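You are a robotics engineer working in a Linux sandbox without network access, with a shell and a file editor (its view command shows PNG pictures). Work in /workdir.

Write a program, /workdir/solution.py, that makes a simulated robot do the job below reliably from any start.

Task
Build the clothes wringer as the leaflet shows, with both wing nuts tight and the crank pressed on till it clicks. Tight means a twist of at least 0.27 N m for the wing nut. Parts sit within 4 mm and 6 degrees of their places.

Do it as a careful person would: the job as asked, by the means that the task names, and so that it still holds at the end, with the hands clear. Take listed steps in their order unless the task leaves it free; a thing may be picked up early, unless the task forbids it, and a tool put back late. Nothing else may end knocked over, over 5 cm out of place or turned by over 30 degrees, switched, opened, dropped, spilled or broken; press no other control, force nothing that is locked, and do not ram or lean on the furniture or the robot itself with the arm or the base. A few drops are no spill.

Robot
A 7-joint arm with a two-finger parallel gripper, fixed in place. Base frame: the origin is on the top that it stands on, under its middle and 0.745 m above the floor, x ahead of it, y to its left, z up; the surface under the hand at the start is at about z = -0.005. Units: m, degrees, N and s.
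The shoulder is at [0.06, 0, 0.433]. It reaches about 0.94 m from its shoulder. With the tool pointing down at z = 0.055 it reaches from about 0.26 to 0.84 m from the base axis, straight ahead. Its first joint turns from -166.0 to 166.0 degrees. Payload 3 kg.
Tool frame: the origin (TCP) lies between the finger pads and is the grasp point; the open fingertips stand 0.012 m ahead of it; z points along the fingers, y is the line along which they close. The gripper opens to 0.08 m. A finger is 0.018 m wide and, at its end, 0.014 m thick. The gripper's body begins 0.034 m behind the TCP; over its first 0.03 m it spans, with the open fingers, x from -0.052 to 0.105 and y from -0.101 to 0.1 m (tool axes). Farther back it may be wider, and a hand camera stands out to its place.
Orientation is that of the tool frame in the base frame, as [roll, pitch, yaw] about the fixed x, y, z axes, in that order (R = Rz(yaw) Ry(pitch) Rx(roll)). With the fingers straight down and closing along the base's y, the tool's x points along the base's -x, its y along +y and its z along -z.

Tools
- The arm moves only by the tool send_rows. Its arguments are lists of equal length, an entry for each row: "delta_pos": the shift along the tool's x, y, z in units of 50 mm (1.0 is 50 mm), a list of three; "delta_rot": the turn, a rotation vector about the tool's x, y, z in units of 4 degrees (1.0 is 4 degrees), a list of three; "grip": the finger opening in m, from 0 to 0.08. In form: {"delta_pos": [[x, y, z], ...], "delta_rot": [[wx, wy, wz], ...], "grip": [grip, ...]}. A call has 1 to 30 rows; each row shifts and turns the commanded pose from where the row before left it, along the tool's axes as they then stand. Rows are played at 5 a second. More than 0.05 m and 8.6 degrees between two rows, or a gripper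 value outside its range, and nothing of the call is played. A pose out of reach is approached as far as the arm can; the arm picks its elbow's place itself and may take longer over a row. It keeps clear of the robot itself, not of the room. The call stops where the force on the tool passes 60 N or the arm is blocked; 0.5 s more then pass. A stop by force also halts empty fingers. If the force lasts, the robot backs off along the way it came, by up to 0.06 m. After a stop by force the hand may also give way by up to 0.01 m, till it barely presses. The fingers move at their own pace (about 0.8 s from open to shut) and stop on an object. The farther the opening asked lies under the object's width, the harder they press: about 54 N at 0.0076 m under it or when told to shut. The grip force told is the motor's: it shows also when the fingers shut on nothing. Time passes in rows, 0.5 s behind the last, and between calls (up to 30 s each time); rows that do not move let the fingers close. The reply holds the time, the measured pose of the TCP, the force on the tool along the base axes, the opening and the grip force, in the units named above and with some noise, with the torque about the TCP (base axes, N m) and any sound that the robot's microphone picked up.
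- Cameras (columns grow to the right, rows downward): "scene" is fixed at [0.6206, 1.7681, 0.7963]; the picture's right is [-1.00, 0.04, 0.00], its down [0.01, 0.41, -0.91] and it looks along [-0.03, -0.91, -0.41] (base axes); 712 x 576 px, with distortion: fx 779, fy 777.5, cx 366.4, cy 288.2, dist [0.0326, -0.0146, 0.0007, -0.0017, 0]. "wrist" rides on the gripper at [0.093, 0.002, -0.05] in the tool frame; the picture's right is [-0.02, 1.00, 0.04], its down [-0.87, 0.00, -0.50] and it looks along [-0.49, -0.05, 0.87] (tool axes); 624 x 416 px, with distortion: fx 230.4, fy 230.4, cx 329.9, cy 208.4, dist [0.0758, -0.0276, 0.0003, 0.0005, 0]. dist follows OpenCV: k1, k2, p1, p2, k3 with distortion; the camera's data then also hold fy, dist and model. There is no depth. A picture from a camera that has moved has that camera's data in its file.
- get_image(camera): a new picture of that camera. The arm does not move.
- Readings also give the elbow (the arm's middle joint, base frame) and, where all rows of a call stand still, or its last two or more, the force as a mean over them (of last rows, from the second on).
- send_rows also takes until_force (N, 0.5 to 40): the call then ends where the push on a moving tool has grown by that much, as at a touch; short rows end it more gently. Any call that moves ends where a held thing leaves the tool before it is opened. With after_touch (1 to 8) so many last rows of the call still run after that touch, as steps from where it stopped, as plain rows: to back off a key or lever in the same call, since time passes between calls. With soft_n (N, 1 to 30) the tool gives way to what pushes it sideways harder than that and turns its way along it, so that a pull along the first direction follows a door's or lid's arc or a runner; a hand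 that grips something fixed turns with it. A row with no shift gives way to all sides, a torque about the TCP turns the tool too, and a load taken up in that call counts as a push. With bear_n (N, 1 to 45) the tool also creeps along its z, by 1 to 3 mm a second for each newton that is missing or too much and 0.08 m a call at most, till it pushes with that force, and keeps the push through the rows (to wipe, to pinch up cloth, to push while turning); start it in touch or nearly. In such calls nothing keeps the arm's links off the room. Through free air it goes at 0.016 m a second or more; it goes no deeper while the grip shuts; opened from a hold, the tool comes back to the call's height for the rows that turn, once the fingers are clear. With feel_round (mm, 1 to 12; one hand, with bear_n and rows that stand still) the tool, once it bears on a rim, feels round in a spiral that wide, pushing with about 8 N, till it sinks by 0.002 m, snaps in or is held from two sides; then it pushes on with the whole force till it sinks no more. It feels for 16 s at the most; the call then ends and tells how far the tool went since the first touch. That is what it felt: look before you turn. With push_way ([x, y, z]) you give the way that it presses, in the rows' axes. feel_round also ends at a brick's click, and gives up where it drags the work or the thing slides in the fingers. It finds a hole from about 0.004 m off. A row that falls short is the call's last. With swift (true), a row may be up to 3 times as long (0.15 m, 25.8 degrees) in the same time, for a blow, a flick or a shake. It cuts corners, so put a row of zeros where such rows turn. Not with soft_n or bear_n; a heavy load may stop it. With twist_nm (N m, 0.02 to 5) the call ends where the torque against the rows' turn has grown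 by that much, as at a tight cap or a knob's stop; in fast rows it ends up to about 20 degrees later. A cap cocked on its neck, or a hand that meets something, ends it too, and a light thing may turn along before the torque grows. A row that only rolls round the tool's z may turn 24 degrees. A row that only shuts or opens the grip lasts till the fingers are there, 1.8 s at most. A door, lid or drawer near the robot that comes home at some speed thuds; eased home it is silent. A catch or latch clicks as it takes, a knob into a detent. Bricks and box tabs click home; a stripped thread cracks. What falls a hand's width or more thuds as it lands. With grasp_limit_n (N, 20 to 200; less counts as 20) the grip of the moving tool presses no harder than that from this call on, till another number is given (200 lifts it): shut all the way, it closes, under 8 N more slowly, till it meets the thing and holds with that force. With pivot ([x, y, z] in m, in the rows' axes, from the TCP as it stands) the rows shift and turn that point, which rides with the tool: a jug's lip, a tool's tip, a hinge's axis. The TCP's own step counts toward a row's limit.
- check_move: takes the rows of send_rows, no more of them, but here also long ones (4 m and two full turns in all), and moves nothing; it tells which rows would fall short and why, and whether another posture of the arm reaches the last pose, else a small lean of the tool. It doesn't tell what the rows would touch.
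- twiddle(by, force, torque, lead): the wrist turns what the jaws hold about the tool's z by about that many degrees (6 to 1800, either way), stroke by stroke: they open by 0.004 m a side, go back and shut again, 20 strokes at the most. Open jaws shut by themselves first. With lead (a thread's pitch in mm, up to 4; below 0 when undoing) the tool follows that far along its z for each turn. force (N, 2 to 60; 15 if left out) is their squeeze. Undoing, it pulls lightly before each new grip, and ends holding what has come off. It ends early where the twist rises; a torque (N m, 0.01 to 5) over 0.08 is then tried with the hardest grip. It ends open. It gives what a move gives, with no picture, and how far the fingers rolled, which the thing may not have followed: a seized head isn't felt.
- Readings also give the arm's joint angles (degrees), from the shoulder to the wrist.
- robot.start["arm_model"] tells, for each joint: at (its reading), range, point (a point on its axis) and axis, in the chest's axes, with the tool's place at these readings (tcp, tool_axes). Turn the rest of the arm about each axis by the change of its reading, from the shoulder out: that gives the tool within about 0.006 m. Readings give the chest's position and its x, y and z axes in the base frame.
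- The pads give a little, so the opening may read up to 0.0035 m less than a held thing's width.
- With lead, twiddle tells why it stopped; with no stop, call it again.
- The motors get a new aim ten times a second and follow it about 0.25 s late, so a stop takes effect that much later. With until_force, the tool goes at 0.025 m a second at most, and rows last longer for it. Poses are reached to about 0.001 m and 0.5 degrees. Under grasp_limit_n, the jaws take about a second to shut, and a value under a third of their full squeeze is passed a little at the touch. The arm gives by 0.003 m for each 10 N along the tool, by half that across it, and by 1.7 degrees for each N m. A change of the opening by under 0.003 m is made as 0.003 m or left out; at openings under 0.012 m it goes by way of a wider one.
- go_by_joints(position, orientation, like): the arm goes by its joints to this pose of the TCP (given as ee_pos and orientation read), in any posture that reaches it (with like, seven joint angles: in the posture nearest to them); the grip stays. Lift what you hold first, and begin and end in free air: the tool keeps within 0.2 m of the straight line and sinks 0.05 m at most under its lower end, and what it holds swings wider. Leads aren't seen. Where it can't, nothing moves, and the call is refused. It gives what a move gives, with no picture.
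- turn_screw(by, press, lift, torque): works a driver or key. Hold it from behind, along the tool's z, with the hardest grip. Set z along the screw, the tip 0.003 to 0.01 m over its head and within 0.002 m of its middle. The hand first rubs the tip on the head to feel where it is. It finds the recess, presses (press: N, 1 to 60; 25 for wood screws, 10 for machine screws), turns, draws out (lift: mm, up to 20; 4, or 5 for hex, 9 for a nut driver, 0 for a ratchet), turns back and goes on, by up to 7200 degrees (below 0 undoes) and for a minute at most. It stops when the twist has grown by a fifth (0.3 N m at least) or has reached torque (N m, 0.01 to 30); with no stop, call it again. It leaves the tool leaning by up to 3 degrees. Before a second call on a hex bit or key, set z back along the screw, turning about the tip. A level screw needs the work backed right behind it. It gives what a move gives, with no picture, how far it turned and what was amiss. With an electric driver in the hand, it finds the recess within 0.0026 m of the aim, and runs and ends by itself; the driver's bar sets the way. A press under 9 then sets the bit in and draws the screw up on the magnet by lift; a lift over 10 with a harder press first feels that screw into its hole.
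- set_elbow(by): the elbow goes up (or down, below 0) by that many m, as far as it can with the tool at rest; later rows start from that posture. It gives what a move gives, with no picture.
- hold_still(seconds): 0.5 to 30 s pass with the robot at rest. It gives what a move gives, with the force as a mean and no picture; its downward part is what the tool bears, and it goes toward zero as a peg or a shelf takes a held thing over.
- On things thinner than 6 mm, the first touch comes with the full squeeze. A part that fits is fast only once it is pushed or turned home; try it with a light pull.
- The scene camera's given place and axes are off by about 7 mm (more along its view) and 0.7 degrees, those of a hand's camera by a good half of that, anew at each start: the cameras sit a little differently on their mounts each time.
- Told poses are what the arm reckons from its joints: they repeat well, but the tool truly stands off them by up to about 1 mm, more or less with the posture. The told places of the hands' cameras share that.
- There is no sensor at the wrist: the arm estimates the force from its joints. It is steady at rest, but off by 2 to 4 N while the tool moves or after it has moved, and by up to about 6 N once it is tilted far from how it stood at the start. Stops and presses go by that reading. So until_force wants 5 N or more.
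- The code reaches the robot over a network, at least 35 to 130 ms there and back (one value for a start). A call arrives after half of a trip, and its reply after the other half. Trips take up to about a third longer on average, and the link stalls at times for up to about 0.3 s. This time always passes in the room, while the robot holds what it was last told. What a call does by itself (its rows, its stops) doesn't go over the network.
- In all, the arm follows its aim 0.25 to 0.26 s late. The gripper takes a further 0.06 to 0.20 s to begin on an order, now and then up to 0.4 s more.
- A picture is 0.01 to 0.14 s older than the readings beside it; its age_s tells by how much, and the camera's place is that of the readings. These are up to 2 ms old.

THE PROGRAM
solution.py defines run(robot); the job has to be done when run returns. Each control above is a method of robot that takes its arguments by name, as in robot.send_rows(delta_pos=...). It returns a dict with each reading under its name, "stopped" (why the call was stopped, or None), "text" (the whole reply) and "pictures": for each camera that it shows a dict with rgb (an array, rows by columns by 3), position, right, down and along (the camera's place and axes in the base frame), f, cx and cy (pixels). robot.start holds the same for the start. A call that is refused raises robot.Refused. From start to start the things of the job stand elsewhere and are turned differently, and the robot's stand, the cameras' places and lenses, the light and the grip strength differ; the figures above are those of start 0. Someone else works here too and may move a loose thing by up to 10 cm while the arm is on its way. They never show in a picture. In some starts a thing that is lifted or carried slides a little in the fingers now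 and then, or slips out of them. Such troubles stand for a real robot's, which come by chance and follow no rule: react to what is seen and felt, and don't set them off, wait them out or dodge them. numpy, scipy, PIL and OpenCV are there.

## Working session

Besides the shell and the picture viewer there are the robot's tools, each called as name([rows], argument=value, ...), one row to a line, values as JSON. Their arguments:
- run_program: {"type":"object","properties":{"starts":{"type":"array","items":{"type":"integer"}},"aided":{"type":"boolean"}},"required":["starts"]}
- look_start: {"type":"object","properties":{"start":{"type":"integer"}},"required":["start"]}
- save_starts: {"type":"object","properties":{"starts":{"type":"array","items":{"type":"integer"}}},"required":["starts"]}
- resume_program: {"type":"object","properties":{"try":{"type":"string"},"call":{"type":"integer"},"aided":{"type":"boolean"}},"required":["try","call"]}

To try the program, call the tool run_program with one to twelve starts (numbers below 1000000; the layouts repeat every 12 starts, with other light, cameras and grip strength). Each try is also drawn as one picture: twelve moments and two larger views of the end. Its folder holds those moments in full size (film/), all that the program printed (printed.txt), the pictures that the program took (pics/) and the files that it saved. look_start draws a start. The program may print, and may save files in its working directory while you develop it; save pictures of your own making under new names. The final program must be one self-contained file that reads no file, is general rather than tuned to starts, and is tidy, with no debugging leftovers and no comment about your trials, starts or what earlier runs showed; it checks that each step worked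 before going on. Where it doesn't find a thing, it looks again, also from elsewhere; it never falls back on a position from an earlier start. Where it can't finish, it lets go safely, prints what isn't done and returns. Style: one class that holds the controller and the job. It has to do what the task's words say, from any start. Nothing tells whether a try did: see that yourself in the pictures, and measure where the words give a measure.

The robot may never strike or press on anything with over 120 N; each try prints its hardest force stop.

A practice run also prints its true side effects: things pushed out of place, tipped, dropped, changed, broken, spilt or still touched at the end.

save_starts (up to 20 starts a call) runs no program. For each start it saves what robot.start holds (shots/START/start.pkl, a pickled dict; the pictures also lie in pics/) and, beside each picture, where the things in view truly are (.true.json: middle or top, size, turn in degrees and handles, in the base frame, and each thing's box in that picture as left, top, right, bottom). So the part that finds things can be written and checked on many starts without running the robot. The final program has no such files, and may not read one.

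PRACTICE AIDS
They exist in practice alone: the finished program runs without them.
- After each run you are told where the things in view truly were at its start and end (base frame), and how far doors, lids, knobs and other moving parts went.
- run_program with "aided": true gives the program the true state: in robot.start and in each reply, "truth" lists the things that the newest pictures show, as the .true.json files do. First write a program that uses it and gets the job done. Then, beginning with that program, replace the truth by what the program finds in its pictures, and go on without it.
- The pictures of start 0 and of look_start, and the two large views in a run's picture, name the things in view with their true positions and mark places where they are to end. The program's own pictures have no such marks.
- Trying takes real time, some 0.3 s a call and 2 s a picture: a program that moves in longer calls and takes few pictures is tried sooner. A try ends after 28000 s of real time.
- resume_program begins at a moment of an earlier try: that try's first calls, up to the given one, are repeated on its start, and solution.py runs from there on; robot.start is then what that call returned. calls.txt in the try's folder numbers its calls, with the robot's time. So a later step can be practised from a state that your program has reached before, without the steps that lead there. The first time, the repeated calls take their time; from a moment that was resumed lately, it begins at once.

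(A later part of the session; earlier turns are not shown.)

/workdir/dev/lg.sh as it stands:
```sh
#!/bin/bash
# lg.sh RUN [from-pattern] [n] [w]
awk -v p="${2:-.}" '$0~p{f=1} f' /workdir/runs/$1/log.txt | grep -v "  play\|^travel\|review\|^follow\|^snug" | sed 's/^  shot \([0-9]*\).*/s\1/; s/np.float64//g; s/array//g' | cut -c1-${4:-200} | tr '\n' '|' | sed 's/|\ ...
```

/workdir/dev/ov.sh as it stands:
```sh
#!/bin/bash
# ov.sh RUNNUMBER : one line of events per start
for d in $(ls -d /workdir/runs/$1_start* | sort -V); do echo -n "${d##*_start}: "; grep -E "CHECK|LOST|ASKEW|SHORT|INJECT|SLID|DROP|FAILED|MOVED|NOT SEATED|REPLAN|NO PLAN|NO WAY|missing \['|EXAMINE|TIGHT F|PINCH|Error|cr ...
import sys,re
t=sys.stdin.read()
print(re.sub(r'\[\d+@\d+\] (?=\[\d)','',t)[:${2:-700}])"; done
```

run_program(starts=[202,205,209,211,85,91,84,204,210,206,203,207], aided=true)

```text
start 202: the program ran to its end; ended at 1305 s after 654 calls; force stops 0; side effects: none; picture: runs/049_start202/film.png
truly, at the start (base frame, m): drip pan middle [0.685, 0.152, 0.014], turned -45.0 degrees; drive roller middle [0.748, -0.071, 0.026], turned -47.0 degrees; top roller middle [0.69, -0.021, 0.026], turned -47.0 degrees; top bar middle [0.834, -0.201, 0.019], turned 167.0 degrees; feed shelf middle [0.54, 0.324, 0.015], turned -47.0 degrees; bearing fork middle [0.465, 0.44, 0.033], turned 76.0 degrees; pressure block middle [0.37, 0.404, 0.015], turned -70.0 degrees; coil spring middle [0.148, 0.377, 0.004], turned 17.0 degrees; cloth guide middle [0.423, 0.387, 0.014], turned 53.0 degrees; steel washer middle [0.324, 0.424, 0.012], turned -55.0 degrees; bearing fork middle [0.211, 0.285, 0.033], turned -50.0 degrees; pressure block middle [0.317, 0.301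, 0.015], turned -151.0 degrees; coil spring middle [0.243, 0.468, 0.004], turned -148.0 degrees; cloth guide middle [0.402, 0.321, 0.014], turned 97.0 degrees; steel washer middle [0.38, 0.473, 0.012], turned 153.0 degrees; wringer crank middle [0.487, 0.253, 0.012], turned 60.0 degrees
truly, at the end (base frame, m): drip pan middle [0.516, 0.084, 0.025], turned -47.0 degrees; drive roller middle [0.511, 0.089, 0.062], turned 43.0 degrees; top roller middle [0.517, 0.083, 0.099], turned 43.0 degrees; top bar middle [0.517, 0.083, 0.155], turned -48.0 degrees; feed shelf middle [0.555, 0.119, 0.072], turned -47.0 degrees; bearing fork middle [0.448, 0.158, 0.075], turned -47.0 degrees; pressure block middle [0.448, 0.158, 0.117], turned 133.0 degrees; cloth guide middle [0.599, 0.07, 0.087], turned 54.0 degrees; steel washer middle [0.569, -0.007, 0.154], turned -147.0 degrees; bearing fork middle [0.586, 0.008, 0.075], turned -47.0 degrees; pressure block middle [0.586, 0.008, 0.117], turned 132.0 degrees; coil spring middle [0.448, 0.158, 0.13], turned -180.0 degrees; cloth guide middle [0.51, 0.168, 0.087], turned 95.0 degrees; steel washer middle [0.462, 0.173, 0.154], turned -108.0 degrees; wringer crank middle [0.414, 0.194, 0.044], turned 41.0 degrees; wing nut middle [0.462, 0.172, 0.166], turned 171.0 degrees

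start 205: the program ran to its end; ended at 1262 s after 642 calls; force stops 0; side effects: none; picture: runs/049_start205/film.png
truly, at the start (base frame, m): drip pan middle [0.791, 0.096, 0.017], turned 123.0 degrees; drive roller middle [0.809, -0.142, 0.029], turned -49.0 degrees; top roller middle [0.753, -0.093, 0.029], turned -49.0 degrees; top bar middle [0.884, -0.198, 0.028], turned -148.0 degrees; feed shelf middle [0.609, 0.25, 0.019], turned -68.0 degrees; bearing fork middle [0.351, 0.233, 0.036], turned -90.0 degrees; pressure block middle [0.437, 0.164, 0.019], turned 44.0 degrees; coil spring middle [0.346, 0.379, 0.008], turned 106.0 degrees; cloth guide middle [0.483, 0.279, 0.018], turned 167.0 degrees; steel washer middle [0.41, 0.352, 0.016], turned 131.0 degrees; bearing fork middle [0.57, 0.385, 0.027], turned 77.0 degrees; pressure block middle [0.46, 0.231, 0.019], turned 0.0 degrees; coil spring middle [0.326, 0.418, 0.008], turned 64.0 degrees; cloth guide middle [0.641, 0.315, 0.007], turned -53.0 degrees; steel washer middle [0.461, 0.401, 0.016], turned -35.0 degrees; wringer crank middle [0.566, 0.184, 0.016], turned 18.0 degrees
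truly, at the end (base frame, m): drip pan middle [0.586, 0.014, 0.028], turned -49.0 degrees; drive roller middle [0.581, 0.019, 0.064], turned 41.0 degrees; top roller middle [0.586, 0.014, 0.101], turned 41.0 degrees; top bar middle [0.586, 0.014, 0.156], turned -49.0 degrees; feed shelf middle [0.624, 0.047, 0.074], turned -49.0 degrees; bearing fork middle [0.652, -0.061, 0.077], turned -49.0 degrees; pressure block middle [0.652, -0.061, 0.119], turned 131.0 degrees; cloth guide middle [0.581, 0.096, 0.089], turned 175.0 degrees; bearing fork middle [0.52, 0.088, 0.077], turned 131.0 degrees; pressure block middle [0.52, 0.088, 0.119], turned -49.0 degrees; coil spring middle [0.52, 0.089, 0.131], turned 49.0 degrees; cloth guide middle [0.667, -0.002, 0.089], turned 5.0 degrees; steel washer middle [0.535, 0.102, 0.155], turned 56.0 degrees; wringer crank middle [0.488, 0.124, 0.047], turned -130.0 degrees; wing nut middle [0.636, -0.075, 0.166], turned -103.0 degrees; wing nut middle [0.535, 0.102, 0.166], turned -93.0 degrees

start 209: the program ran to its end; ended at 1319 s after 670 calls; force stops 0; side effects: none; picture: runs/049_start209/film.png
truly, at the start (base frame, m): drip pan middle [0.746, 0.127, 0.016], turned -56.0 degrees; drive roller middle [0.788, -0.121, 0.028], turned -52.0 degrees; top roller middle [0.734, -0.067, 0.028], turned 128.0 degrees; top bar middle [0.805, -0.209, 0.027], turned 47.0 degrees; feed shelf middle [0.618, 0.288, 0.017], turned 144.0 degrees; bearing fork middle [0.496, 0.283, 0.035], turned 16.0 degrees; pressure block middle [0.405, 0.2, 0.018], turned 76.0 degrees; coil spring middle [0.305, 0.45, 0.007], turned 22.0 degrees; cloth guide middle [0.498, 0.374, 0.017], turned 35.0 degrees; steel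 washer middle [0.418, 0.404, 0.015], turned 113.0 degrees; bearing fork middle [0.417, 0.319, 0.035], turned -66.0 degrees; pressure block middle [0.576, 0.386, 0.018], turned 170.0 degrees; coil spring middle [0.333, 0.408, 0.007], turned -94.0 degrees; cloth guide middle [0.332, 0.23, 0.017], turned 146.0 degrees; steel washer middle [0.474, 0.453, 0.015], turned -47.0 degrees; wringer crank middle [0.595, 0.225, 0.015], turned 151.0 degrees
truly, at the end (base frame, m): drip pan middle [0.572, 0.05, 0.027], turned -52.0 degrees; drive roller middle [0.567, 0.055, 0.064], turned 38.0 degrees; top roller middle [0.571, 0.048, 0.101], turned -142.0 degrees; top bar middle [0.571, 0.049, 0.157], turned 128.0 degrees; feed shelf middle [0.613, 0.08, 0.074], turned 128.0 degrees; bearing fork middle [0.508, 0.129, 0.077], turned 128.0 degrees; pressure block middle [0.633, -0.031, 0.119], turned 128.0 degrees; coil spring middle [0.508, 0.129, 0.132], turned -8.0 degrees; cloth guide middle [0.571, 0.132, 0.089], turned 28.0 degrees; steel washer middle [0.617, -0.043, 0.155], turned -148.0 degrees; bearing fork middle [0.634, -0.031, 0.077], turned -52.0 degrees; pressure block middle [0.509, 0.129, 0.119], turned 128.0 degrees; coil spring middle [0.634, -0.031, 0.132], turned -164.0 degrees; cloth guide middle [0.653, 0.029, 0.089], turned 140.0 degrees; steel washer middle [0.525, 0.141, 0.155], turned 35.0 degrees; wringer crank middle [0.479, 0.167, 0.046], turned -132.0 degrees

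start 211: the program ran to its end; ended at 1396 s after 736 calls; force stops 0; side effects: none; picture: runs/049_start211/film.png
truly, at the start (base frame, m): drip pan middle [0.501, -0.464, 0.017], turned -94.0 degrees; drive roller middle [0.365, -0.639, 0.029], turned 81.0 degrees; top roller middle [0.368, -0.564, 0.029], turned 81.0 degrees; top bar middle [0.279, -0.807, 0.018], turned 40.0 degrees; feed shelf middle [0.526, -0.255, 0.019], turned -98.0 degrees; bearing fork middle [0.253, -0.089, 0.01], turned -160.0 degrees; pressure block middle [0.438, -0.126, 0.019], turned 131.0 degrees; coil spring middle [0.399, 0.035, 0.008], turned -90.0 degrees; cloth guide middle [0.295, -0.139, 0.018], turned 64.0 degrees; steel washer middle [0.491, -0.02, 0.016], turned -113.0 degrees; bearing fork middle [0.33, -0.135, 0.037], turned 111.0 degrees; pressure block middle [0.43, -0.051, 0.019], turned -6.0 degrees; coil spring middle [0.479, 0.057, 0.008], turned -19.0 degrees; cloth guide middle [0.373, 0.013, 0.018], turned -91.0 degrees; steel washer middle [0.562, -0.031, 0.016], turned 75.0 degrees; wringer crank middle [0.604, -0.244, 0.012], turned 80.0 degrees
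truly, at the end (base frame, m): drip pan middle [0.344, -0.368, 0.029], turned -99.0 degrees; drive roller middle [0.344, -0.359, 0.065], turned -9.0 degrees; top roller middle [0.343, -0.368, 0.101], turned -9.0 degrees; top bar middle [0.345, -0.368, 0.156], turned -99.0 degrees; feed shelf middle [0.394, -0.376, 0.074], turned -99.0 degrees; bearing fork middle [0.328, -0.465, 0.077], turned -99.0 degrees; pressure block middle [0.36, -0.268, 0.119], turned 81.0 degrees; coil spring middle [0.329, -0.465, 0.132], turned -104.0 degrees; cloth guide middle [0.384, -0.44, 0.089], turned 12.0 degrees; steel washer middle [0.309, -0.463, 0.155], turned 161.0 degrees; bearing fork middle [0.36, -0.268, 0.077], turned 81.0 degrees; pressure block middle [0.328, -0.465, 0.119], turned 81.0 degrees; coil spring middle [0.361, -0.268, 0.132], turned -32.0 degrees; cloth guide middle [0.404, -0.312, 0.089], turned -78.0 degrees; steel washer middle [0.381, -0.272, 0.155], turned 49.0 degrees; wringer crank middle [0.367, -0.221, 0.047], turned -11.0 degrees

start 85: the program ran to its end; ended at 1290 s after 667 calls; force stops 0; side effects: none; picture: runs/049_start85/film.png
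truly, at the start (base frame, m): drip pan middle [0.791, 0.096, 0.017], turned 123.0 degrees; drive roller middle [0.809, -0.142, 0.029], turned -49.0 degrees; top roller middle [0.753, -0.093, 0.029], turned -49.0 degrees; top bar middle [0.884, -0.198, 0.028], turned -148.0 degrees; feed shelf middle [0.609, 0.25, 0.019], turned -68.0 degrees; bearing fork middle [0.351, 0.233, 0.036], turned -90.0 degrees; pressure block middle [0.437, 0.164, 0.019], turned 44.0 degrees; coil spring middle [0.346, 0.379, 0.008], turned 106.0 degrees; cloth guide middle [0.483, 0.279, 0.018], turned 167.0 degrees; steel washer middle [0.41, 0.352, 0.016], turned 131.0 degrees; bearing fork middle [0.57, 0.385, 0.027], turned 77.0 degrees; pressure block middle [0.46, 0.231, 0.019], turned 0.0 degrees; coil spring middle [0.326, 0.418, 0.008], turned 64.0 degrees; cloth guide middle [0.632, 0.323, 0.007], turned 120.0 degrees; steel washer middle [0.461, 0.401, 0.016], turned -35.0 degrees; wringer crank middle [0.566, 0.184, 0.016], turned 18.0 degrees
truly, at the end (base frame, m): drip pan middle [0.591, 0.003, 0.028], turned -48.0 degrees; drive roller middle [0.585, 0.01, 0.064], turned 42.0 degrees; top roller middle [0.59, 0.002, 0.101], turned -138.0 degrees; top bar middle [0.591, 0.004, 0.156], turned -48.0 degrees; feed shelf middle [0.628, 0.037, 0.074], turned -49.0 degrees; bearing fork middle [0.656, -0.071, 0.077], turned -48.0 degrees; pressure block middle [0.656, -0.071, 0.119], turned 132.0 degrees; coil spring middle [0.657, -0.07, 0.131], turned 92.0 degrees; cloth guide middle [0.585, 0.086, 0.089], turned -179.0 degrees; steel washer middle [0.642, -0.084, 0.155], turned 28.0 degrees; bearing fork middle [0.524, 0.078, 0.077], turned -48.0 degrees; pressure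 block middle [0.524, 0.078, 0.119], turned -48.0 degrees; coil spring middle [0.524, 0.079, 0.131], turned 42.0 degrees; cloth guide middle [0.671, -0.012, 0.089], turned 94.0 degrees; steel washer middle [0.539, 0.091, 0.155], turned 56.0 degrees; wringer crank middle [0.492, 0.115, 0.047], turned 22.0 degrees

start 91: the program ran to its end; ended at 1446 s after 733 calls; force stops 0; side effects: none; picture: runs/049_start91/film.png
truly, at the start (base frame, m): drip pan middle [0.501, -0.464, 0.017], turned -94.0 degrees; drive roller middle [0.365, -0.639, 0.029], turned 81.0 degrees; top roller middle [0.368, -0.564, 0.029], turned 81.0 degrees; top bar middle [0.279, -0.807, 0.018], turned 40.0 degrees; feed shelf middle [0.526, -0.255, 0.019], turned -98.0 degrees; bearing fork middle [0.232, -0.084, 0.01], turned -28.0 degrees; pressure block middle [0.438, -0.126, 0.019], turned 131.0 degrees; coil spring middle [0.399, 0.035, 0.008], turned -90.0 degrees; cloth guide middle [0.295, -0.139, 0.018], turned 64.0 degrees; steel washer middle [0.491, -0.02, 0.016], turned -113.0 degrees; bearing fork middle [0.33, -0.135, 0.037], turned 111.0 degrees; pressure block middle [0.43, -0.051, 0.019], turned -6.0 degrees; coil spring middle [0.479, 0.057, 0.008], turned -19.0 degrees; cloth guide middle [0.373, 0.013, 0.018], turned -91.0 degrees; steel washer middle [0.562, -0.031, 0.016], turned 75.0 degrees; wringer crank middle [0.604, -0.245, 0.012], turned 79.0 degrees
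truly, at the end (base frame, m): drip pan middle [0.344, -0.368, 0.029], turned -99.0 degrees; drive roller middle [0.345, -0.361, 0.065], turned -9.0 degrees; top roller middle [0.342, -0.37, 0.101], turned -9.0 degrees; top bar middle [0.344, -0.368, 0.156], turned -99.0 degrees; feed shelf middle [0.394, -0.375, 0.074], turned -99.0 degrees; bearing fork middle [0.327, -0.467, 0.077], turned -99.0 degrees; pressure block middle [0.36, -0.27, 0.119], turned 81.0 degrees; coil spring middle [0.328, -0.467, 0.132], turned -102.0 degrees; cloth guide middle [0.384, -0.44, 0.089], turned 16.0 degrees; steel washer middle [0.308, -0.462, 0.155], turned 152.0 degrees; bearing fork middle [0.359, -0.27, 0.077], turned 81.0 degrees; pressure block middle [0.327, -0.467, 0.119], turned 81.0 degrees; coil spring middle [0.36, -0.27, 0.132], turned -35.0 degrees; cloth guide middle [0.404, -0.312, 0.089], turned -105.0 degrees; steel washer middle [0.38, -0.273, 0.155], turned 50.0 degrees; wringer crank middle [0.367, -0.223, 0.047], turned 173.0 degrees

start 84: the program ran to its end; ended at 1417 s after 721 calls; force stops 0; side effects: none; picture: runs/049_start84/film.png
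truly, at the start (base frame, m): drip pan middle [0.707, 0.144, 0.015], turned 120.0 degrees; drive roller middle [0.678, -0.04, 0.027], turned -55.0 degrees; top roller middle [0.73, -0.097, 0.027], turned -55.0 degrees; top bar middle [0.867, -0.185, 0.017], turned 44.0 degrees; feed shelf middle [0.58, 0.323, 0.016], turned -60.0 degrees; bearing fork middle [0.291, 0.291, 0.035], turned -57.0 degrees; pressure block middle [0.291, 0.193, 0.007], turned 56.0 degrees; coil spring middle [0.249, 0.446, 0.005], turned 77.0 degrees; cloth guide middle [0.535, 0.442, 0.016], turned 93.0 degrees; steel washer middle [0.375, 0.459, 0.014], turned -73.0 degrees; bearing fork middle [0.237, 0.334, 0.035], turned -123.0 degrees; pressure block middle [0.353, 0.33, 0.017], turned 44.0 degrees; coil spring middle [0.303, 0.425, 0.015], turned -110.0 degrees; cloth guide middle [0.415, 0.338, 0.016], turned 105.0 degrees; steel washer middle [0.439, 0.496, 0.014], turned -51.0 degrees; wringer crank middle [0.538, 0.262, 0.014], turned -54.0 degrees
truly, at the end (base frame, m): drip pan middle [0.52, 0.089, 0.026], turned 125.0 degrees; drive roller middle [0.515, 0.095, 0.064], turned 35.0 degrees; top roller middle [0.52, 0.086, 0.101], turned 35.0 degrees; top bar middle [0.518, 0.088, 0.158], turned 125.0 degrees; feed shelf middle [0.562, 0.119, 0.074], turned -55.0 degrees; bearing fork middle [0.46, 0.173, 0.077], turned 125.0 degrees; pressure block middle [0.578, 0.004, 0.12], turned -56.0 degrees; coil spring middle [0.46, 0.173, 0.133], turned 48.0 degrees; cloth guide middle [0.601, 0.064, 0.09], turned 27.0 degrees; steel washer middle [0.561, -0.007, 0.157], turned -166.0 degrees; bearing fork middle [0.578, 0.004, 0.077], turned 125.0 degrees; pressure block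 middle [0.46, 0.173, 0.12], turned -55.0 degrees; cloth guide middle [0.524, 0.173, 0.09], turned 102.0 degrees; steel washer middle [0.477, 0.186, 0.157], turned 32.0 degrees; wringer crank middle [0.432, 0.213, 0.046], turned -145.0 degrees; wing nut middle [0.561, -0.008, 0.169], turned 134.0 degrees

start 204: the program ran to its end; ended at 1373 s after 708 calls; force stops 0; side effects: none; picture: runs/049_start204/film.png
truly, at the start (base frame, m): drip pan middle [0.707, 0.144, 0.015], turned 120.0 degrees; drive roller middle [0.678, -0.04, 0.027], turned -55.0 degrees; top roller middle [0.73, -0.097, 0.027], turned -55.0 degrees; top bar middle [0.868, -0.186, 0.017], turned 43.0 degrees; feed shelf middle [0.58, 0.323, 0.016], turned -60.0 degrees; bearing fork middle [0.291, 0.291, 0.035], turned -57.0 degrees; pressure block middle [0.3, 0.208, 0.011], turned 34.0 degrees; coil spring middle [0.249, 0.446, 0.005], turned 77.0 degrees; cloth guide middle [0.535, 0.442, 0.016], turned 93.0 degrees; steel washer middle [0.375, 0.459, 0.014], turned -73.0 degrees; bearing fork middle [0.237, 0.334, 0.035], turned -123.0 degrees; pressure block middle [0.353, 0.33, 0.017], turned 44.0 degrees; coil spring middle [0.303, 0.425, 0.015], turned -110.0 degrees; cloth guide middle [0.415, 0.338, 0.016], turned 105.0 degrees; steel washer middle [0.439, 0.496, 0.014], turned -51.0 degrees; wringer crank middle [0.538, 0.262, 0.014], turned -54.0 degrees
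truly, at the end (base frame, m): drip pan middle [0.519, 0.09, 0.026], turned 124.0 degrees; drive roller middle [0.515, 0.095, 0.064], turned 35.0 degrees; top roller middle [0.519, 0.088, 0.102], turned 35.0 degrees; top bar middle [0.519, 0.088, 0.158], turned 125.0 degrees; feed shelf middle [0.562, 0.118, 0.074], turned -55.0 degrees; bearing fork middle [0.46, 0.174, 0.077], turned 125.0 degrees; pressure block middle [0.578, 0.003, 0.12], turned -55.0 degrees; coil spring middle [0.459, 0.173, 0.133], turned 48.0 degrees; cloth guide middle [0.6, 0.064, 0.09], turned 95.0 degrees; steel washer middle [0.561, -0.008, 0.157], turned -162.0 degrees; bearing fork middle [0.579, 0.004, 0.077], turned 125.0 degrees; pressure block middle [0.46, 0.173, 0.12], turned -55.0 degrees; coil spring middle [0.579, 0.004, 0.133], turned 157.0 degrees; cloth guide middle [0.524, 0.174, 0.09], turned 108.0 degrees; steel washer middle [0.477, 0.186, 0.157], turned -139.0 degrees; wringer crank middle [0.432, 0.213, 0.046], turned 35.0 degrees

start 210: the program ran to its end; ended at 1572 s after 798 calls; force stops 1, the hardest at 60 N; side effects: none; picture: runs/049_start210/film.png
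truly, at the start (base frame, m): drip pan middle [0.614, 0.277, 0.019], turned -30.0 degrees; drive roller middle [0.741, 0.07, 0.032], turned -33.0 degrees; top roller middle [0.671, 0.105, 0.032], turned -33.0 degrees; top bar middle [0.821, -0.039, 0.029], turned -105.0 degrees; feed shelf middle [0.421, 0.393, 0.021], turned -32.0 degrees; bearing fork middle [0.272, 0.286, 0.039], turned 98.0 degrees; pressure block middle [0.331, 0.556, 0.016], turned -180.0 degrees; coil spring middle [0.127, 0.451, 0.009], turned 1.0 degrees; cloth guide middle [0.205, 0.344, 0.02], turned 125.0 degrees; steel washer middle [0.203, 0.466, 0.018], turned -11.0 degrees; bearing fork middle [0.3, 0.332, 0.039], turned 71.0 degrees; pressure block middle [0.204, 0.238, 0.021], turned -110.0 degrees; coil spring middle [0.067, 0.343, 0.009], turned 157.0 degrees; cloth guide middle [0.29, 0.478, 0.02], turned 31.0 degrees; steel washer middle [0.241, 0.529, 0.018], turned 147.0 degrees; wringer crank middle [0.18, 0.546, 0.013], turned -174.0 degrees
truly, at the end (base frame, m): drip pan middle [0.471, 0.166, 0.031], turned -34.0 degrees; drive roller middle [0.463, 0.17, 0.069], turned 56.0 degrees; top roller middle [0.471, 0.166, 0.107], turned -124.0 degrees; top bar middle [0.47, 0.167, 0.166], turned -33.0 degrees; feed shelf middle [0.501, 0.211, 0.079], turned -33.0 degrees; bearing fork middle [0.558, 0.108, 0.082], turned 147.0 degrees; pressure block middle [0.382, 0.224, 0.126], turned 147.0 degrees; coil spring middle [0.381, 0.224, 0.14], turned -36.0 degrees; cloth guide middle [0.557, 0.174, 0.095], turned 107.0 degrees; steel washer middle [0.546, 0.091, 0.164], turned -100.0 degrees; bearing fork middle [0.382, 0.224, 0.082], turned 146.0 degrees; pressure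 block middle [0.558, 0.108, 0.126], turned 147.0 degrees; cloth guide middle [0.443, 0.249, 0.095], turned 19.0 degrees; steel washer middle [0.394, 0.243, 0.164], turned 121.0 degrees; wringer crank middle [0.34, 0.252, 0.051], turned -120.0 degrees; wing nut middle [0.394, 0.243, 0.176], turned 98.0 degrees

start 206: the program ran to its end; ended at 1407 s after 753 calls; force stops 0; side effects: none; picture: runs/049_start206/film.png
truly, at the start (base frame, m): drip pan middle [0.697, 0.041, 0.012], turned -57.0 degrees; drive roller middle [0.723, -0.204, 0.024], turned -57.0 degrees; top roller middle [0.673, -0.144, 0.024], turned -57.0 degrees; top bar middle [0.781, -0.35, 0.012], turned 33.0 degrees; feed shelf middle [0.583, 0.218, 0.013], turned -57.0 degrees; bearing fork middle [0.453, 0.283, 0.032], turned 17.0 degrees; pressure block middle [0.392, 0.217, 0.014], turned 90.0 degrees; coil spring middle [0.342, 0.333, 0.012], turned -67.0 degrees; cloth guide middle [0.44, 0.184, 0.013], turned -38.0 degrees; steel washer middle [0.383, 0.368, 0.01], turned -39.0 degrees; bearing fork middle [0.209, 0.217, 0.003], turned 93.0 degrees; pressure block middle [0.308, 0.199, 0.014], turned 63.0 degrees; coil spring middle [0.283, 0.316, 0.012], turned -168.0 degrees; cloth guide middle [0.532, 0.359, 0.013], turned -2.0 degrees; steel washer middle [0.45, 0.412, 0.01], turned 147.0 degrees; wringer crank middle [0.632, 0.269, 0.007], turned 115.0 degrees
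truly, at the end (base frame, m): drip pan middle [0.516, -0.008, 0.023], turned -58.0 degrees; drive roller middle [0.511, -0.001, 0.061], turned 33.0 degrees; top roller middle [0.517, -0.008, 0.099], turned -147.0 degrees; top bar middle [0.517, -0.009, 0.157], turned 123.0 degrees; feed shelf middle [0.561, 0.02, 0.071], turned -57.0 degrees; bearing fork middle [0.46, 0.08, 0.074], turned 123.0 degrees; pressure block middle [0.46, 0.079, 0.117], turned 123.0 degrees; cloth guide middle [0.524, 0.077, 0.087], turned -26.0 degrees; steel washer middle [0.555, -0.107, 0.155], turned -125.0 degrees; bearing fork middle [0.573, -0.096, 0.074], turned 123.0 degrees; pressure block middle [0.572, -0.096, 0.117], turned 122.0 degrees; coil spring middle [0.573, -0.096, 0.131], turned 173.0 degrees; cloth guide middle [0.597, -0.036, 0.087], turned -23.0 degrees; steel washer middle [0.477, 0.091, 0.155], turned 115.0 degrees; wringer crank middle [0.433, 0.122, 0.043], turned -134.0 degrees; wing nut middle [0.478, 0.091, 0.167], turned 95.0 degrees

start 203: the program ran to its end; ended at 1325 s after 699 calls; force stops 0; side effects: none; picture: runs/049_start203/film.png
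truly, at the start (base frame, m): drip pan middle [0.691, 0.351, 0.017], turned -18.0 degrees; drive roller middle [0.796, 0.12, 0.029], turned -35.0 degrees; top roller middle [0.728, 0.155, 0.029], turned -35.0 degrees; top bar middle [0.887, 0.002, 0.021], turned -133.0 degrees; feed shelf middle [0.504, 0.447, 0.019], turned -40.0 degrees; bearing fork middle [0.322, 0.477, 0.037], turned 162.0 degrees; pressure block middle [0.201, 0.309, 0.013], turned -92.0 degrees; coil spring middle [0.223, 0.502, 0.008], turned 11.0 degrees; cloth guide middle [0.337, 0.313, 0.018], turned 137.0 degrees; steel washer middle [0.285, 0.513, 0.016], turned 156.0 degrees; bearing fork middle [0.358, 0.402, 0.037], turned -73.0 degrees; pressure block middle [0.45, 0.576, 0.01], turned -88.0 degrees; coil spring middle [0.187, 0.523, 0.008], turned -81.0 degrees; cloth guide middle [0.388, 0.449, 0.018], turned 70.0 degrees; steel washer middle [0.324, 0.578, 0.016], turned 151.0 degrees; wringer crank middle [0.554, 0.485, 0.013], turned -22.0 degrees
truly, at the end (base frame, m): drip pan middle [0.537, 0.22, 0.028], turned 145.0 degrees; drive roller middle [0.53, 0.224, 0.065], turned 55.0 degrees; top roller middle [0.537, 0.22, 0.102], turned 55.0 degrees; top bar middle [0.537, 0.22, 0.159], turned 145.0 degrees; feed shelf middle [0.567, 0.262, 0.075], turned -35.0 degrees; bearing fork middle [0.454, 0.278, 0.078], turned -35.0 degrees; pressure block middle [0.62, 0.161, 0.12], turned 145.0 degrees; coil spring middle [0.621, 0.161, 0.134], turned -76.0 degrees; cloth guide middle [0.62, 0.224, 0.091], turned 99.0 degrees; steel washer middle [0.608, 0.144, 0.157], turned 59.0 degrees; bearing fork middle [0.621, 0.161, 0.078], turned -35.0 degrees; pressure block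 middle [0.453, 0.278, 0.12], turned 145.0 degrees; coil spring middle [0.454, 0.279, 0.134], turned -94.0 degrees; cloth guide middle [0.513, 0.3, 0.091], turned 54.0 degrees; steel washer middle [0.466, 0.296, 0.157], turned -115.0 degrees; wringer crank middle [0.413, 0.305, 0.047], turned -123.0 degrees

start 207: the program ran to its end; ended at 1362 s after 680 calls; force stops 0; side effects: none; picture: runs/049_start207/film.png
truly, at the start (base frame, m): drip pan middle [0.624, 0.22, 0.011], turned -44.0 degrees; drive roller middle [0.71, -0.005, 0.024], turned 137.0 degrees; top roller middle [0.647, 0.04, 0.024], turned 137.0 degrees; top bar middle [0.868, -0.046, 0.015], turned -124.0 degrees; feed shelf middle [0.469, 0.383, 0.013], turned -32.0 degrees; bearing fork middle [0.328, 0.325, 0.031], turned 83.0 degrees; pressure block middle [0.227, 0.255, 0.013], turned 176.0 degrees; coil spring middle [0.179, 0.47, 0.001], turned -172.0 degrees; cloth guide middle [0.151, 0.297, 0.012], turned -6.0 degrees; steel washer middle [0.24, 0.461, 0.01], turned -51.0 degrees; bearing fork middle [0.303, 0.265, 0.031], turned -58.0 degrees; pressure block middle [0.368, 0.376, 0.013], turned 48.0 degrees; coil spring middle [0.131, 0.454, 0.001], turned 1.0 degrees; cloth guide middle [0.166, 0.341, 0.012], turned 123.0 degrees; steel washer middle [0.296, 0.52, 0.01], turned -59.0 degrees; wringer crank middle [0.464, 0.293, 0.01], turned 54.0 degrees
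truly, at the end (base frame, m): drip pan middle [0.461, 0.134, 0.023], turned -43.0 degrees; drive roller middle [0.455, 0.138, 0.06], turned 47.0 degrees; top roller middle [0.463, 0.132, 0.098], turned 47.0 degrees; top bar middle [0.462, 0.133, 0.156], turned -43.0 degrees; feed shelf middle [0.497, 0.172, 0.07], turned -42.0 degrees; bearing fork middle [0.385, 0.203, 0.074], turned -43.0 degrees; pressure block middle [0.538, 0.062, 0.117], turned 137.0 degrees; coil spring middle [0.385, 0.204, 0.13], turned 153.0 degrees; cloth guide middle [0.447, 0.218, 0.086], turned -34.0 degrees; steel washer middle [0.398, 0.219, 0.154], turned -84.0 degrees; bearing fork middle [0.538, 0.062, 0.074], turned 137.0 degrees; pressure block middle [0.385, 0.203, 0.117], turned -42.0 degrees; coil spring middle [0.538, 0.063, 0.13], turned -36.0 degrees; cloth guide middle [0.546, 0.126, 0.086], turned 64.0 degrees; steel washer middle [0.523, 0.047, 0.154], turned -145.0 degrees; wringer crank middle [0.348, 0.238, 0.042], turned 47.0 degrees
```

```bash
cd /workdir && bash dev/ov.sh 049; for d in runs/049_start*; do echo -n "$d: "; cat $d/printed.txt | tail -2 | tr '\n' ' '; echo; done
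```

```text
84: [3@88] RFFT [6@145] EXAMINE block 3 pinch-block [9@222] pinch-bar [13@432] EXAMINE nut 3 pinch-nut [18@720] 
85: missing ['bar'] [13@389] pinch-nut [16@538] RTFF FRAME MOVED [18@666] 
91: [2@67] EXAMINE fork 3 pinch-fork [9@254] pinch-bar SLID RTTF [13@463] pinch-nut [18@732] 
202: [12@260] EXAMINE nut 3 EXAMINE nut 3 pinch-nut LOST nut [13@417] pinch-nut [18@653] 
203: [6@147] EXAMINE block 3 pinch-block [9@228] pinch-bar [18@698] 
204: [2@67] DROP-fork [3@107] RFFT [9@234] pinch-bar [13@428] EXAMINE nut 3 pinch-nut [16@631] SLID RTTT [18@707] 
205: [17@568] DROP-crank [18@641] 
206: [5@158] LOST guide [9@245] pinch-bar ASKEW-bar [10@288] SLID RTTT [12@334] SLID RTTF [13@468] EXAMINE nut 3 pinch-nut [18@752] 
207: [6@154] LOST block [9@222] pinch-bar [13@412] EXAMINE nut 3 pinch-nut [17@614] EXAMINE crank 3 pinch-crank [18@679] 
209: [0@28] LOST pan EXAMINE pan 3 NO PLAN pan [12@307] EXAMINE nut 3 EXAMINE nut 3 pinch-nut [13@449] pinch-nut [18@669] 
210: [0@28] SLID RTTT SLID RTTT [3@99] SLID RTTT RFFT [6@158] SLID RTTT [9@232] SLID RTTF [12@309] DROP-nut EXAMINE nut 3 EXAMINE nut 3 pinch-nut [13@509] pinch-nut DROP-nut [18@797] 
211: [2@68] EXAMINE fork 3 pinch-fork [9@258] pinch-bar ASKEW-bar [12@340] TF EXAMINE nut 3 LOST nut [13@475] EXAMINE nut 3 pinch-nut EXAMINE nut 3 [18@735] 
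runs/049_start202: 
runs/049_start203: 
runs/049_start204: 
runs/049_start205: 
runs/049_start206: 
runs/049_start207: 
runs/049_start209: 
runs/049_start210: 
runs/049_start211: 
runs/049_start84: 
runs/049_start85: 
runs/049_start91: 
```

```bash
cd /workdir && cp -r src bak/src_049; grep -n -i "stop" runs/049_start210/log.txt | cut -c1-220 | head -20; echo ----; grep -n -i "force\b.*60\|passed 60\|blocked" runs/049_start210/calls.txt | cut -c1-200 | head; echo ----; bash dev/lg.sh 049_start85 "CHECK 16 " 40 160
```

```text
202:  play 21 {'until_force': 7} at [25.2  0.4 65.5] err [-0.5  0.6  1.7] 0.2 [-0.7, 1.8, -4.6] open 0.0384 q [-4.0, 35.0, 18.0, 139.0, -66.0, 14.0, -70.0] stopped in row 21: the force on the tool changed by as much as w
548:  play 18 {'until_force': 5} at [301.7 -61.8  15.6] err [-1.4  0.2  7.1] 0.36 [-0.7, 1.4, -1.2] open 0.0504 q [102.0, 49.0, -25.0, 142.0, 13.0, -8.0, 83.0] stopped in row 4: the force on the tool changed by as much a
575:  play 28  at [  43.2 -118.5  158.9] err [105.7  46.4 -45.4] 103.87 [1.6, 2.8, -2.6] open 0.0 q [48.0, 24.0, -13.0, 131.0, 13.0, 25.0, -18.0] stopped in row 12: the held thing left the tool; the commanded pose is now
631:  play 8 {'until_force': 7} at [ -81.4 -184.2   19.7] err [0.4 0.8 5.2] 0.11 [-1.6, 1.8, -1.9] open 0.0164 q [28.0, 58.0, -2.0, 92.0, 4.0, 36.0, -53.0] stopped in row 7: the force on the tool changed by as much as wa
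632:  play 3 {'until_force': 9} at [ -81.3 -184.    19.7] err [0.4 0.8 4.9] 0.21 [-1.9, 1.9, -2.1] open 0.0164 q [28.0, 58.0, -2.0, 92.0, 4.0, 36.0, -52.0] stopped in row 3: the force on the tool changed by as much as wa
655:  play 17 {'until_force': 5} at [ -70.9 -179.7   15. ] err [0.  0.4 5.4] 0.49 [-0.1, 0.7, -1.8] open 0.0504 q [63.0, 65.0, -32.0, 102.0, 28.0, 18.0, 62.0] stopped in row 7: the force on the tool changed by as much as
664:  play 9 {'until_force': 7} at [   2.  -186.4   19.9] err [-0.4  0.8  2.1] 0.5 [0.6, 0.5, 0.1] open 0.0364 q [53.0, 80.0, -20.0, 55.0, -11.0, 90.0, -28.0] stopped in row 9: the force on the tool changed by as much as
688:  play 7 {'until_force': 7} at [105.2 -21.9 177.7] err [-0.4 -0.1  0.9] 0.28 [-1.4, 0.9, -1.4] open 0.0148 q [37.0, 8.0, -1.0, 154.0, 1.0, 18.0, -112.0] stopped in row 7: the force on the tool changed by as much as w
806:  play 30 {'twist_nm': 0.45} at [105.9 -21.1 172. ] err [-0.8  0.6  0.7] 92.48 [-1.7, 0.9, -2.2] open 0.014 q [34.0, 10.0, 2.0, 154.0, -0.0, 17.0, -47.0] stopped in row 16: the torque grew by the amount asked; the co
863:  play 6  at [352.2 112.    7.8] err [  0.5   1.  -20.5] 0.43 [1.3, 1.7, 3.4] open 0.0124 q [66.0, 38.0, 7.0, 155.0, -0.0, 7.0, -167.0] stopped in row 2: the force on the tool passed its limit at 60 N (the readings a
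867:  play 8 {'until_force': 7} at [331.  -82.3  17.6] err [-0.7  0.3  1.3] 0.17 [0.5, -0.1, -2.7] open 0.0124 q [55.0, 43.0, 8.0, 127.0, 13.0, 28.0, -156.0] stopped in row 8: the force on the tool changed by as much as 
899:  play 17 {'until_force': 5} at [344.6 -91.2  15.5] err [-0.2  1.5  6.1] 0.49 [0.1, 0.1, 1.0] open 0.0492 q [106.0, 58.0, -27.0, 109.0, -0.0, 56.0, -32.0] stopped in row 7: the force on the tool changed by as much as
932:  play 18 {'until_force': 5} at [   4.2 -196.9   15.7] err [0.6 0.9 6.9] 0.65 [1.1, 2.3, -0.3] open 0.0504 q [61.0, 82.0, -36.0, 58.0, 13.0, 85.0, -41.0] stopped in row 8: the force on the tool changed by as much as 
959:  play 8  at [  -0.7 -166.2  100.6] err [ 14.4  21.8 -40.1] 14.97 [-1.3, 0.5, -2.5] open 0.0 q [50.0, 40.0, -17.0, 115.0, 25.0, 28.0, -118.0] stopped in row 4: the held thing left the tool; the commanded pose is now 
997:  play 8 {'until_force': 7} at [-104.9   21.8  178.1] err [0.  0.1 1. ] 0.28 [0.3, -0.3, -2.2] open 0.0148 q [27.0, 18.0, -15.0, 138.0, 12.0, 25.0, -144.0] stopped in row 8: the force on the tool changed by as much a
1075:  play 30 {'twist_nm': 0.45} at [-105.8   21.5  171.9] err [ 0.6 -0.5  0.9] 121.38 [-1.9, 2.3, 0.2] open 0.014 q [33.0, 20.0, -20.0, 138.0, 17.0, 24.0, -88.0] stopped in row 11: the torque grew by the amount asked; 
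1131:  play 7 {'until_force': 7} at [ -0.1 -60.8 102.4] err [0.2 0.1 3.5] 0.16 [-0.6, 1.6, 1.8] open 0.0348 q [43.0, 41.0, -13.0, 110.0, -7.0, 63.0, -110.0] stopped in row 6: the force on the tool changed by as much as w
1132:  play 3 {'until_force': 9} at [  0.  -60.9 102.4] err [-0.1 -0.3  3.3] 0.24 [-0.5, 1.9, 0.8] open 0.0348 q [43.0, 41.0, -13.0, 110.0, -7.0, 63.0, -110.0] stopped in row 3: the force on the tool changed by as much a
1203:  play 11 {'until_force': 7} at [-69.4 -57.7  96.6] err [0.3 0.2 1.8] 0.13 [1.0, 3.6, -0.4] open 0.0192 q [49.0, 49.0, -29.0, 104.0, 14.0, 63.0, -28.0] stopped in row 11: the force on the tool changed by as much as 
1277:  play 11 {'until_force': 7} at [140.2   0.4  61.6] err [-1.5  1.1  0.1] 0.2 [3.3, -0.6, -2.6] open 0.02 q [122.0, 62.0, -46.0, 142.0, -39.0, 28.0, -24.0] stopped in row 10: the force on the tool changed by as much 
----
----
== CHECK 16 call 538 real 1985 cpu 110 sim 1052.9
plan guide moves 1 cost 15.3 at [ 199.7 -250.7    0. ] up [-1.  0. -0.] l30 h79 > l60 h105 drop 0 w20 G[-6.5  0.  17.3] |s107
inspect guide 0.8 (0.56, 0.94, 0.0) moved [ 0.2 -0.6 -0.1] 0.4 TRUE[-1.1 -0.5  1.4] tilt 90
took guide width 20.3 17.8 [ 0.  -1.2  0.1] 65.7|s108
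hold guide 0.1 [0. 0. 0.] [-0.  -0.1  0. ] [0.5, 0.5, 0.5] TRUE[-0.3 -1.4  0.2] tilt 180 TRUE[-0.3 -1.4  0.2] tilt 180
left 19.7 of 18.5 [0. 0. 0.] TRUE[-0.  -1.3  0.5] tilt 180|s109
hold guide 0.1 [-0.  -0.   0.1] [ 0.  -0.1 -0. ] [0.38, 0.4, 0.4] TRUE[-0.3 -0.3  0. ] tilt 180 TRUE[-0.3 -0.3  0. ] tilt 180
left 19.5 of 18.5 [-0.8 -0.9 -0. ] TRUE[ 0.4 -1.4  0.3] tilt 180
left 19.6 of 18.5 [ 0.4 -1.1 -0. ] TRUE[-0.1 -1.2  0.4] tilt 180
left 19.5 of 18.5 [ 1.2 -0.2 -0. ] TRUE[ 0.2 -1.2  0.3] tilt 180
left 19.5 of 18.5 [0.8 0.9 0. ] TRUE[-0.  -0.8  0.3] tilt 180
left 19.6 of 18.5 [-0.4  1.1  0. ] TRUE[ 0.4 -1.   0.4] tilt 180
left 19.3 of 18.5 [-1.2  0.2  0. ] TRUE[ 0.4 -1.1  0.1] tilt 180
REPLAN True False False|s110
hold guide 0.1 [ 0.  -0.1  0.1] [ 0.  -0.1 -0. ] [0.59, 0.59, 0.59] TRUE[-0.3 -0.2  1.4] tilt 90 TRUE[-0.3 -0.2  1.3] tilt 90|s111|s112|s113
FRAME MOVED
plan guide moves 1 cost 9.0 at [ 283.7 -128.2    9.6] up [-1.  0.  0.] l45 h259 > l45 h75 drop 0 w20 G[-5.3  0.  18.9] |s114|s115
inspect guide 0.91 (0.67, 0.94, 0.0) moved [ 0.4  0.4 -0.2] 0.3 TRUE[-0.8 -0.8  1.6] tilt 90
took guide width 20.3 17.8 [-0.5  0.1  0.8] 65.9|s116
hold guide 0.1 [ 0. -0.  0.] [-0.  -0.1  0. ] [0.51, 0.54, 0.54] TRUE[-0.3  0.6  0.9] tilt 179 TRUE[-0.3  0.6  0.9] tilt 179
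left 0.8 of 18.5 [0. 0. 0.] TRUE[-1.2 -0.2  1.6] tilt 179|s117
seen guide 1 [0.63, 0.63, 0.63] [-0.6  0.2  0.8] 0.6 merit 0.19 seat TRUE[-0.  -0.9  0.8] tilt 180
== CHECK 17 call 614 real 2223 cpu 114 sim 1188.6
plan crank moves 3 cost 34.8 at [186.5 -98.3   8.7] up [-0.  1. -0.] l20 h337 > l20 h49 drop 0 w16 G[35.9  7.5 45.7] |s118|s119
inspect crank 0.71 (0.55, 0.84, 0.19) moved [-0.1 -0.1  0.1] 0.2 TRUE[ 0.2 -0.1  1. ] tilt 90
took crank width 16.2 14.7 [-0.2 -0.2 -0.3] 66.2|s120
hold crank 0.3 [-0.  -0.1 -0.2] [-0.3 -0.2  0.1] [0.38, 0.41] TRUE[0.3 0.6 0.1] tilt 90 TRUE[0.4 0.6 0.2] tilt 90
plan crank moves 2 cost 20.8 at [ 289.  -104.4    8.9] up [0. 1. 0.] l30 h49 > l61 h235 drop 0 w16 G[35.9  6.9 52.5] |s121|s122
inspect crank 0.78 (0.59, 0.95, 0.19) moved [ 0.7 -0.2 -0.1] 0.2 TRUE[-0.5  0.   1. ] tilt 90
took crank width 16.2 14.7 [-0.3  0.3 -0.5] 66.5|s123
hold crank 0.7 [-0.1  0.2 -0.4] [-0.5 -0.7 -0. ] [0.33, 0.36] TRUE[-0.2 -0.4  0.3] tilt 12 TRUE[-0.1 -0.4  0.3] tilt 12
plan crank moves 1 cost 12.0 at [ 298.9 -154.4    1.4] up [-0.2  0.   1. ] l40 h319 > l38 h180 drop 0 w19 G[-4.7  0.  15.3] |s124|s125
inspect crank 0.63 (0.47, 0.97, 0.35) moved [-0.7  1.2 -0.2] 1.2 TRUE[ 0.3 -0.9  0.2] tilt 12
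took crank width 18.8 18.2 [-0.4  0.1  0.4] 66.6|s126
hold crank 0.3 [ 0.1  0.1 -0.1] [ 0.  -0.2 -0.2] [0.48, 0.48] TRUE[-1.6 -0.7  0.5] tilt 90 TRUE[-1.6 -0.7  0.4] tilt 90
SOUND 660 ['heard: snap']
left -1.2 of 18.4 [0. 0. 0.] TRUE[-0.8 -0.6  0.9] tilt 90
press True -1.2561 3.6596|s127
seen crank 1 [0.36, 0.38, 0.38] [ 0.9  0.6 -0. ] 1.3 merit 0.12 seat TRUE[-1.2 -0.3  0.3] tilt 90
== CHECK 18 call 666 real 2368 cpu 117 sim 1285.4|
```

```bash
cd /workdir && bash dev/lg.sh 049_start209 "CHECK 0 " 25 160
```

```text
== CHECK 0 call 28 real 456 cpu 82 sim 45.4
plan pan moves 1 cost 5.9 at [ -46.8 -185.5   -1.6] up [ 0. -0.  1.] l8 h356 > l8 h180 drop 0 w53 G[16.7  0.  21.2] |s15|s16
inspect pan 0.2 (0.16, 0.03, 0.18) moved [-0.1  3.3 -0.6] 14.6 TRUE[-24.3 -74.5  -2. ] tilt 0
LOST pan|s17|s18|s19|s20
SEEK pan 4 [((0.96), ([ -19.2, -110.7,   -1.4]))]|s21|s22|s23
EXAMINE pan 3
inspect pan 0.86 (0.62, 0.94, 0.0) moved [0.4 0.1 0.8] 0.5 TRUE[-0.  -0.7  0. ] tilt 0
plan crank moves 1 cost 14.9 at [  95.3 -104.8    8.7] up [-0.  1. -0.] l38 h292 > l53 h208 drop 0 w16 G[36.4  6.3 54.1] |s24|s25
inspect crank 0.73 (0.56, 0.87, 0.41) moved [-0.1 -0.   3. ] 5.2 TRUE[-0.1  0.6  1. ] tilt 90
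took crank width 16.4 15.4 [-0.   0.2  0.5] 39.3|s26
hold crank 0.6 [0.  0.2 0.5] [-0.  -0.6  0.1] [0.45, 0.49] TRUE[ 1.3 -0.  -0.1] tilt 13 TRUE[ 1.2 -0.1 -0.5] tilt 13
NO PLAN pan
DRAG pan [-30.  52.   0.]|s27|s28|s29|s30
SEEK pan 4 [((0.91), ([  38.8, -119.1,   -1. ]))]
plan pan moves 1 cost 6.4 at [  38.8 -119.1   -1. ] up [0. 0. 1.] l8 h179 > l8 h180 drop 0 w53 G[16.7  0.  21.2] |s31|s32
inspect pan 0.87 (0.68, 0.9, 0.13) moved [-0.2 -0.3  0.1] 0.7 TRUE[-0.   0.3 -0.2] tilt 0
took pan width 52.8 52.0 [0.2 0.5 0.2] 26.1|s33
hold pan 0.5 [-0.1 -0.   0.1] [ 0.2 -0.2  0.1] [0.62, 0.64] TRUE[-0.2 -0.1 -0.3] tilt 0 TRUE[-0.2 -0.1 -0.4] tilt 0
left 0.5 of 5.4 [0. 0. 0.] TRUE[-0.   0.4  0. ] tilt 0|s34
hold pan 0.2 [-0.  -0.1 -0. ] [ 0.1 -0.   0. ] [0.61, 0.63] TRUE[-0.3 -0.   0.1] tilt 0 TRUE[-0.3  0.   0.1] tilt 0|s35
seen pan 1 [0.68, 0.68, 0.61] [ 0.3 -1.4  0.2] 0.5 merit 0.48 seat TRUE[-0.4  1.2 -0.4] tilt 0
== CHECK 1 call 96 real 630 cpu 91 sim 214.7
plan fork moves 1 cost 9.3 at [230.7 -86.3  -0.3] up [-0. -0.  1.] l0 h338 > l0 h90 drop 9 w23 G[  0.  -10.8  60.1] |s36|s37
inspect fork 0.86 (0.64, 0.86, 0.0) moved [-0.2 -0.  -0.3] 0.2 TRUE[-0.4 -0.   0.5] tilt 0
took fork width 23.2 22.9 [ 0.2 -0.3  0.5] 39.3|s38
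```

```bash
cd /workdir && sed -n 845,872p runs/049_start210/log.txt | sed 's/np.float64//g; s/array//g' | cut -c1-330
```

```text
follow 3 0.51 0.53 [-0.4  0.4 -0. ] 0.19
seen nut 1 [0.08, 0.5, 0.51] [-0.2  0.1 -7.2] 131.0 merit 0.55 seat 
TIGHT True -0.7753
== CHECK 13 call 509 real 1801 cpu 112 sim 1010.5
plan nut moves 1 cost 6.1 at [342.7 103.8  -2.5] up [ 0.3 -0.9  0. ] l20 h93 > l20 h59 drop 0 w30 G[ 2.4 -6.6 13.2] PINCH
travel [352.7 112.3  87.1] [249, 150] False
  play 30  at [282.4  88.8 161.4] err [0.  1.1 0.6] 0.48 [-1.5, 1.1, -1.4] open 0.0428 q [51.0, 0.0, 12.0, 167.0, 1.0, 29.0, -125.0] 
  play 11  at [352.5 111.8  87.3] err [0.4 0.4 0.2] 0.22 [0.6, 1.5, -0.6] open 0.0428 q [62.0, 19.0, 12.0, 162.0, 2.0, 19.0, -168.0] 
  shot 106 call 512 real 1809 cpu 114 sim 1022.3
travel [352.7 112.3  37.1] [96, 46] False
  play 3  at [353.  112.   37.6] err [-0.1  0.5  0.5] 0.31 [0.0, 1.6, -0.1] open 0.0428 q [66.0, 31.0, 8.0, 158.0, 2.0, 11.0, -168.0] 
  shot 107 call 514 real 1811 cpu 114 sim 1023.8
inspect nut 0.79 (0.57, 0.9, 0.0) moved [-0.1  0.2  0. ] 0.4 
  play 2  at [352.9 112.2  25.1] err [-0.1  0.6  0. ] 0.29 [0.8, 1.9, -0.3] open 0.0428 q [65.0, 34.0, 8.0, 156.0, 0.0, 10.0, -168.0] 
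  play 8 {'until_force': 9} at [353.2 112.    8.7] err [-0.2  1.1  1.2] 0.4 [-0.7, 1.1, -0.9] open 0.0428 q [66.0, 38.0, 7.0, 155.0, 0.0, 8.0, -168.0] 
  play 3 {'until_force': 9} at [352.3 112.2   4.4] err [0.3 0.9 1.1] 0.4 [-0.5, 2.8, -0.3] open 0.0428 q [67.0, 38.0, 7.0, 154.0, -0.0, 7.0, -168.0] 
  play 2 {'grasp_limit_n': 30} at [352.1 112.3   6.7] err [0.4 0.8 3.4] 0.34 [1.6, 0.5, 9.8] open 0.0136 q [67.0, 38.0, 7.0, 155.0, -0.0, 7.0, -167.0] 
took nut width 30.5 13.6 [ 0.7 -0.7  2. ] 28.5
  play 6  at [352.2 112.    7.8] err [  0.5   1.  -20.5] 0.43 [1.3, 1.7, 3.4] open 0.0124 q [66.0, 38.0, 7.0, 155.0, -0.0, 7.0, -167.0] stopped in row 2: the force on the tool passed its limit at 60 N (the readings are from after the stop); the commanded pose is now the measured one
travel [331.  -82.1  30.3] [110, 109] False
  play 14  at [331.4 -81.6  34.8] err [-0.6 -0.1 -0.5] 0.41 [0.7, 2.1, -2.1] open 0.0124 q [56.0, 40.0, 8.0, 128.0, 13.0, 28.0, -155.0] 
  play 3 {'until_force': 10} at [331.4 -82.1  29.7] err [-0.8  0.1 -1. ] 0.06 [0.6, 0.9, -1.8] open 0.0124 q [55.0, 41.0, 8.0, 128.0, 14.0, 28.0, -156.0] 
  play 8 {'until_force': 7} at [331.  -82.3  17.6] err [-0.7  0.3  1.3] 0.17 [0.5, -0.1, -2.7] open 0.0124 q [55.0, 43.0, 8.0, 127.0, 13.0, 28.0, -156.0] stopped in row 8: the force on the tool changed by as much as was asked; the commanded pose now lies on the row's line, as far along as the tool got
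  play 2  at [331.1 -82.1  17.6] err [-0.1 -0.1  0. ] 0.0 [0.6, -0.5, -3.4] open 0.0184 q [55.0, 43.0, 8.0, 127.0, 13.0, 28.0, -156.0] 
  play 9  at [331.1 -82.2  47.2] err [-0.2 -0.1 -0.4] 0.1 [-0.6, 2.9, -2.5] open 0.0184 q [54.0, 38.0, 9.0, 129.0, 13.0, 30.0, -155.0] 
plan nut moves 2 cost 17.2 at [317.9 -83.3   7.1] up [ 0.3 -0.9  0. ] l45 h6 > l28 h48 drop 0 w38 G[ 2.6 -8.6 20.8] 
travel [398.2 -74.4  69.7] [80, 78] False
  play 14  at [397.8 -74.8  70. ] err [0.5 0.1 0.3] 0.24 [1.1, 0.7, -2.7] open 0.0492 q [86.0, 33.0, -6.0, 138.0, 23.0, 9.0, -95.0] 
```

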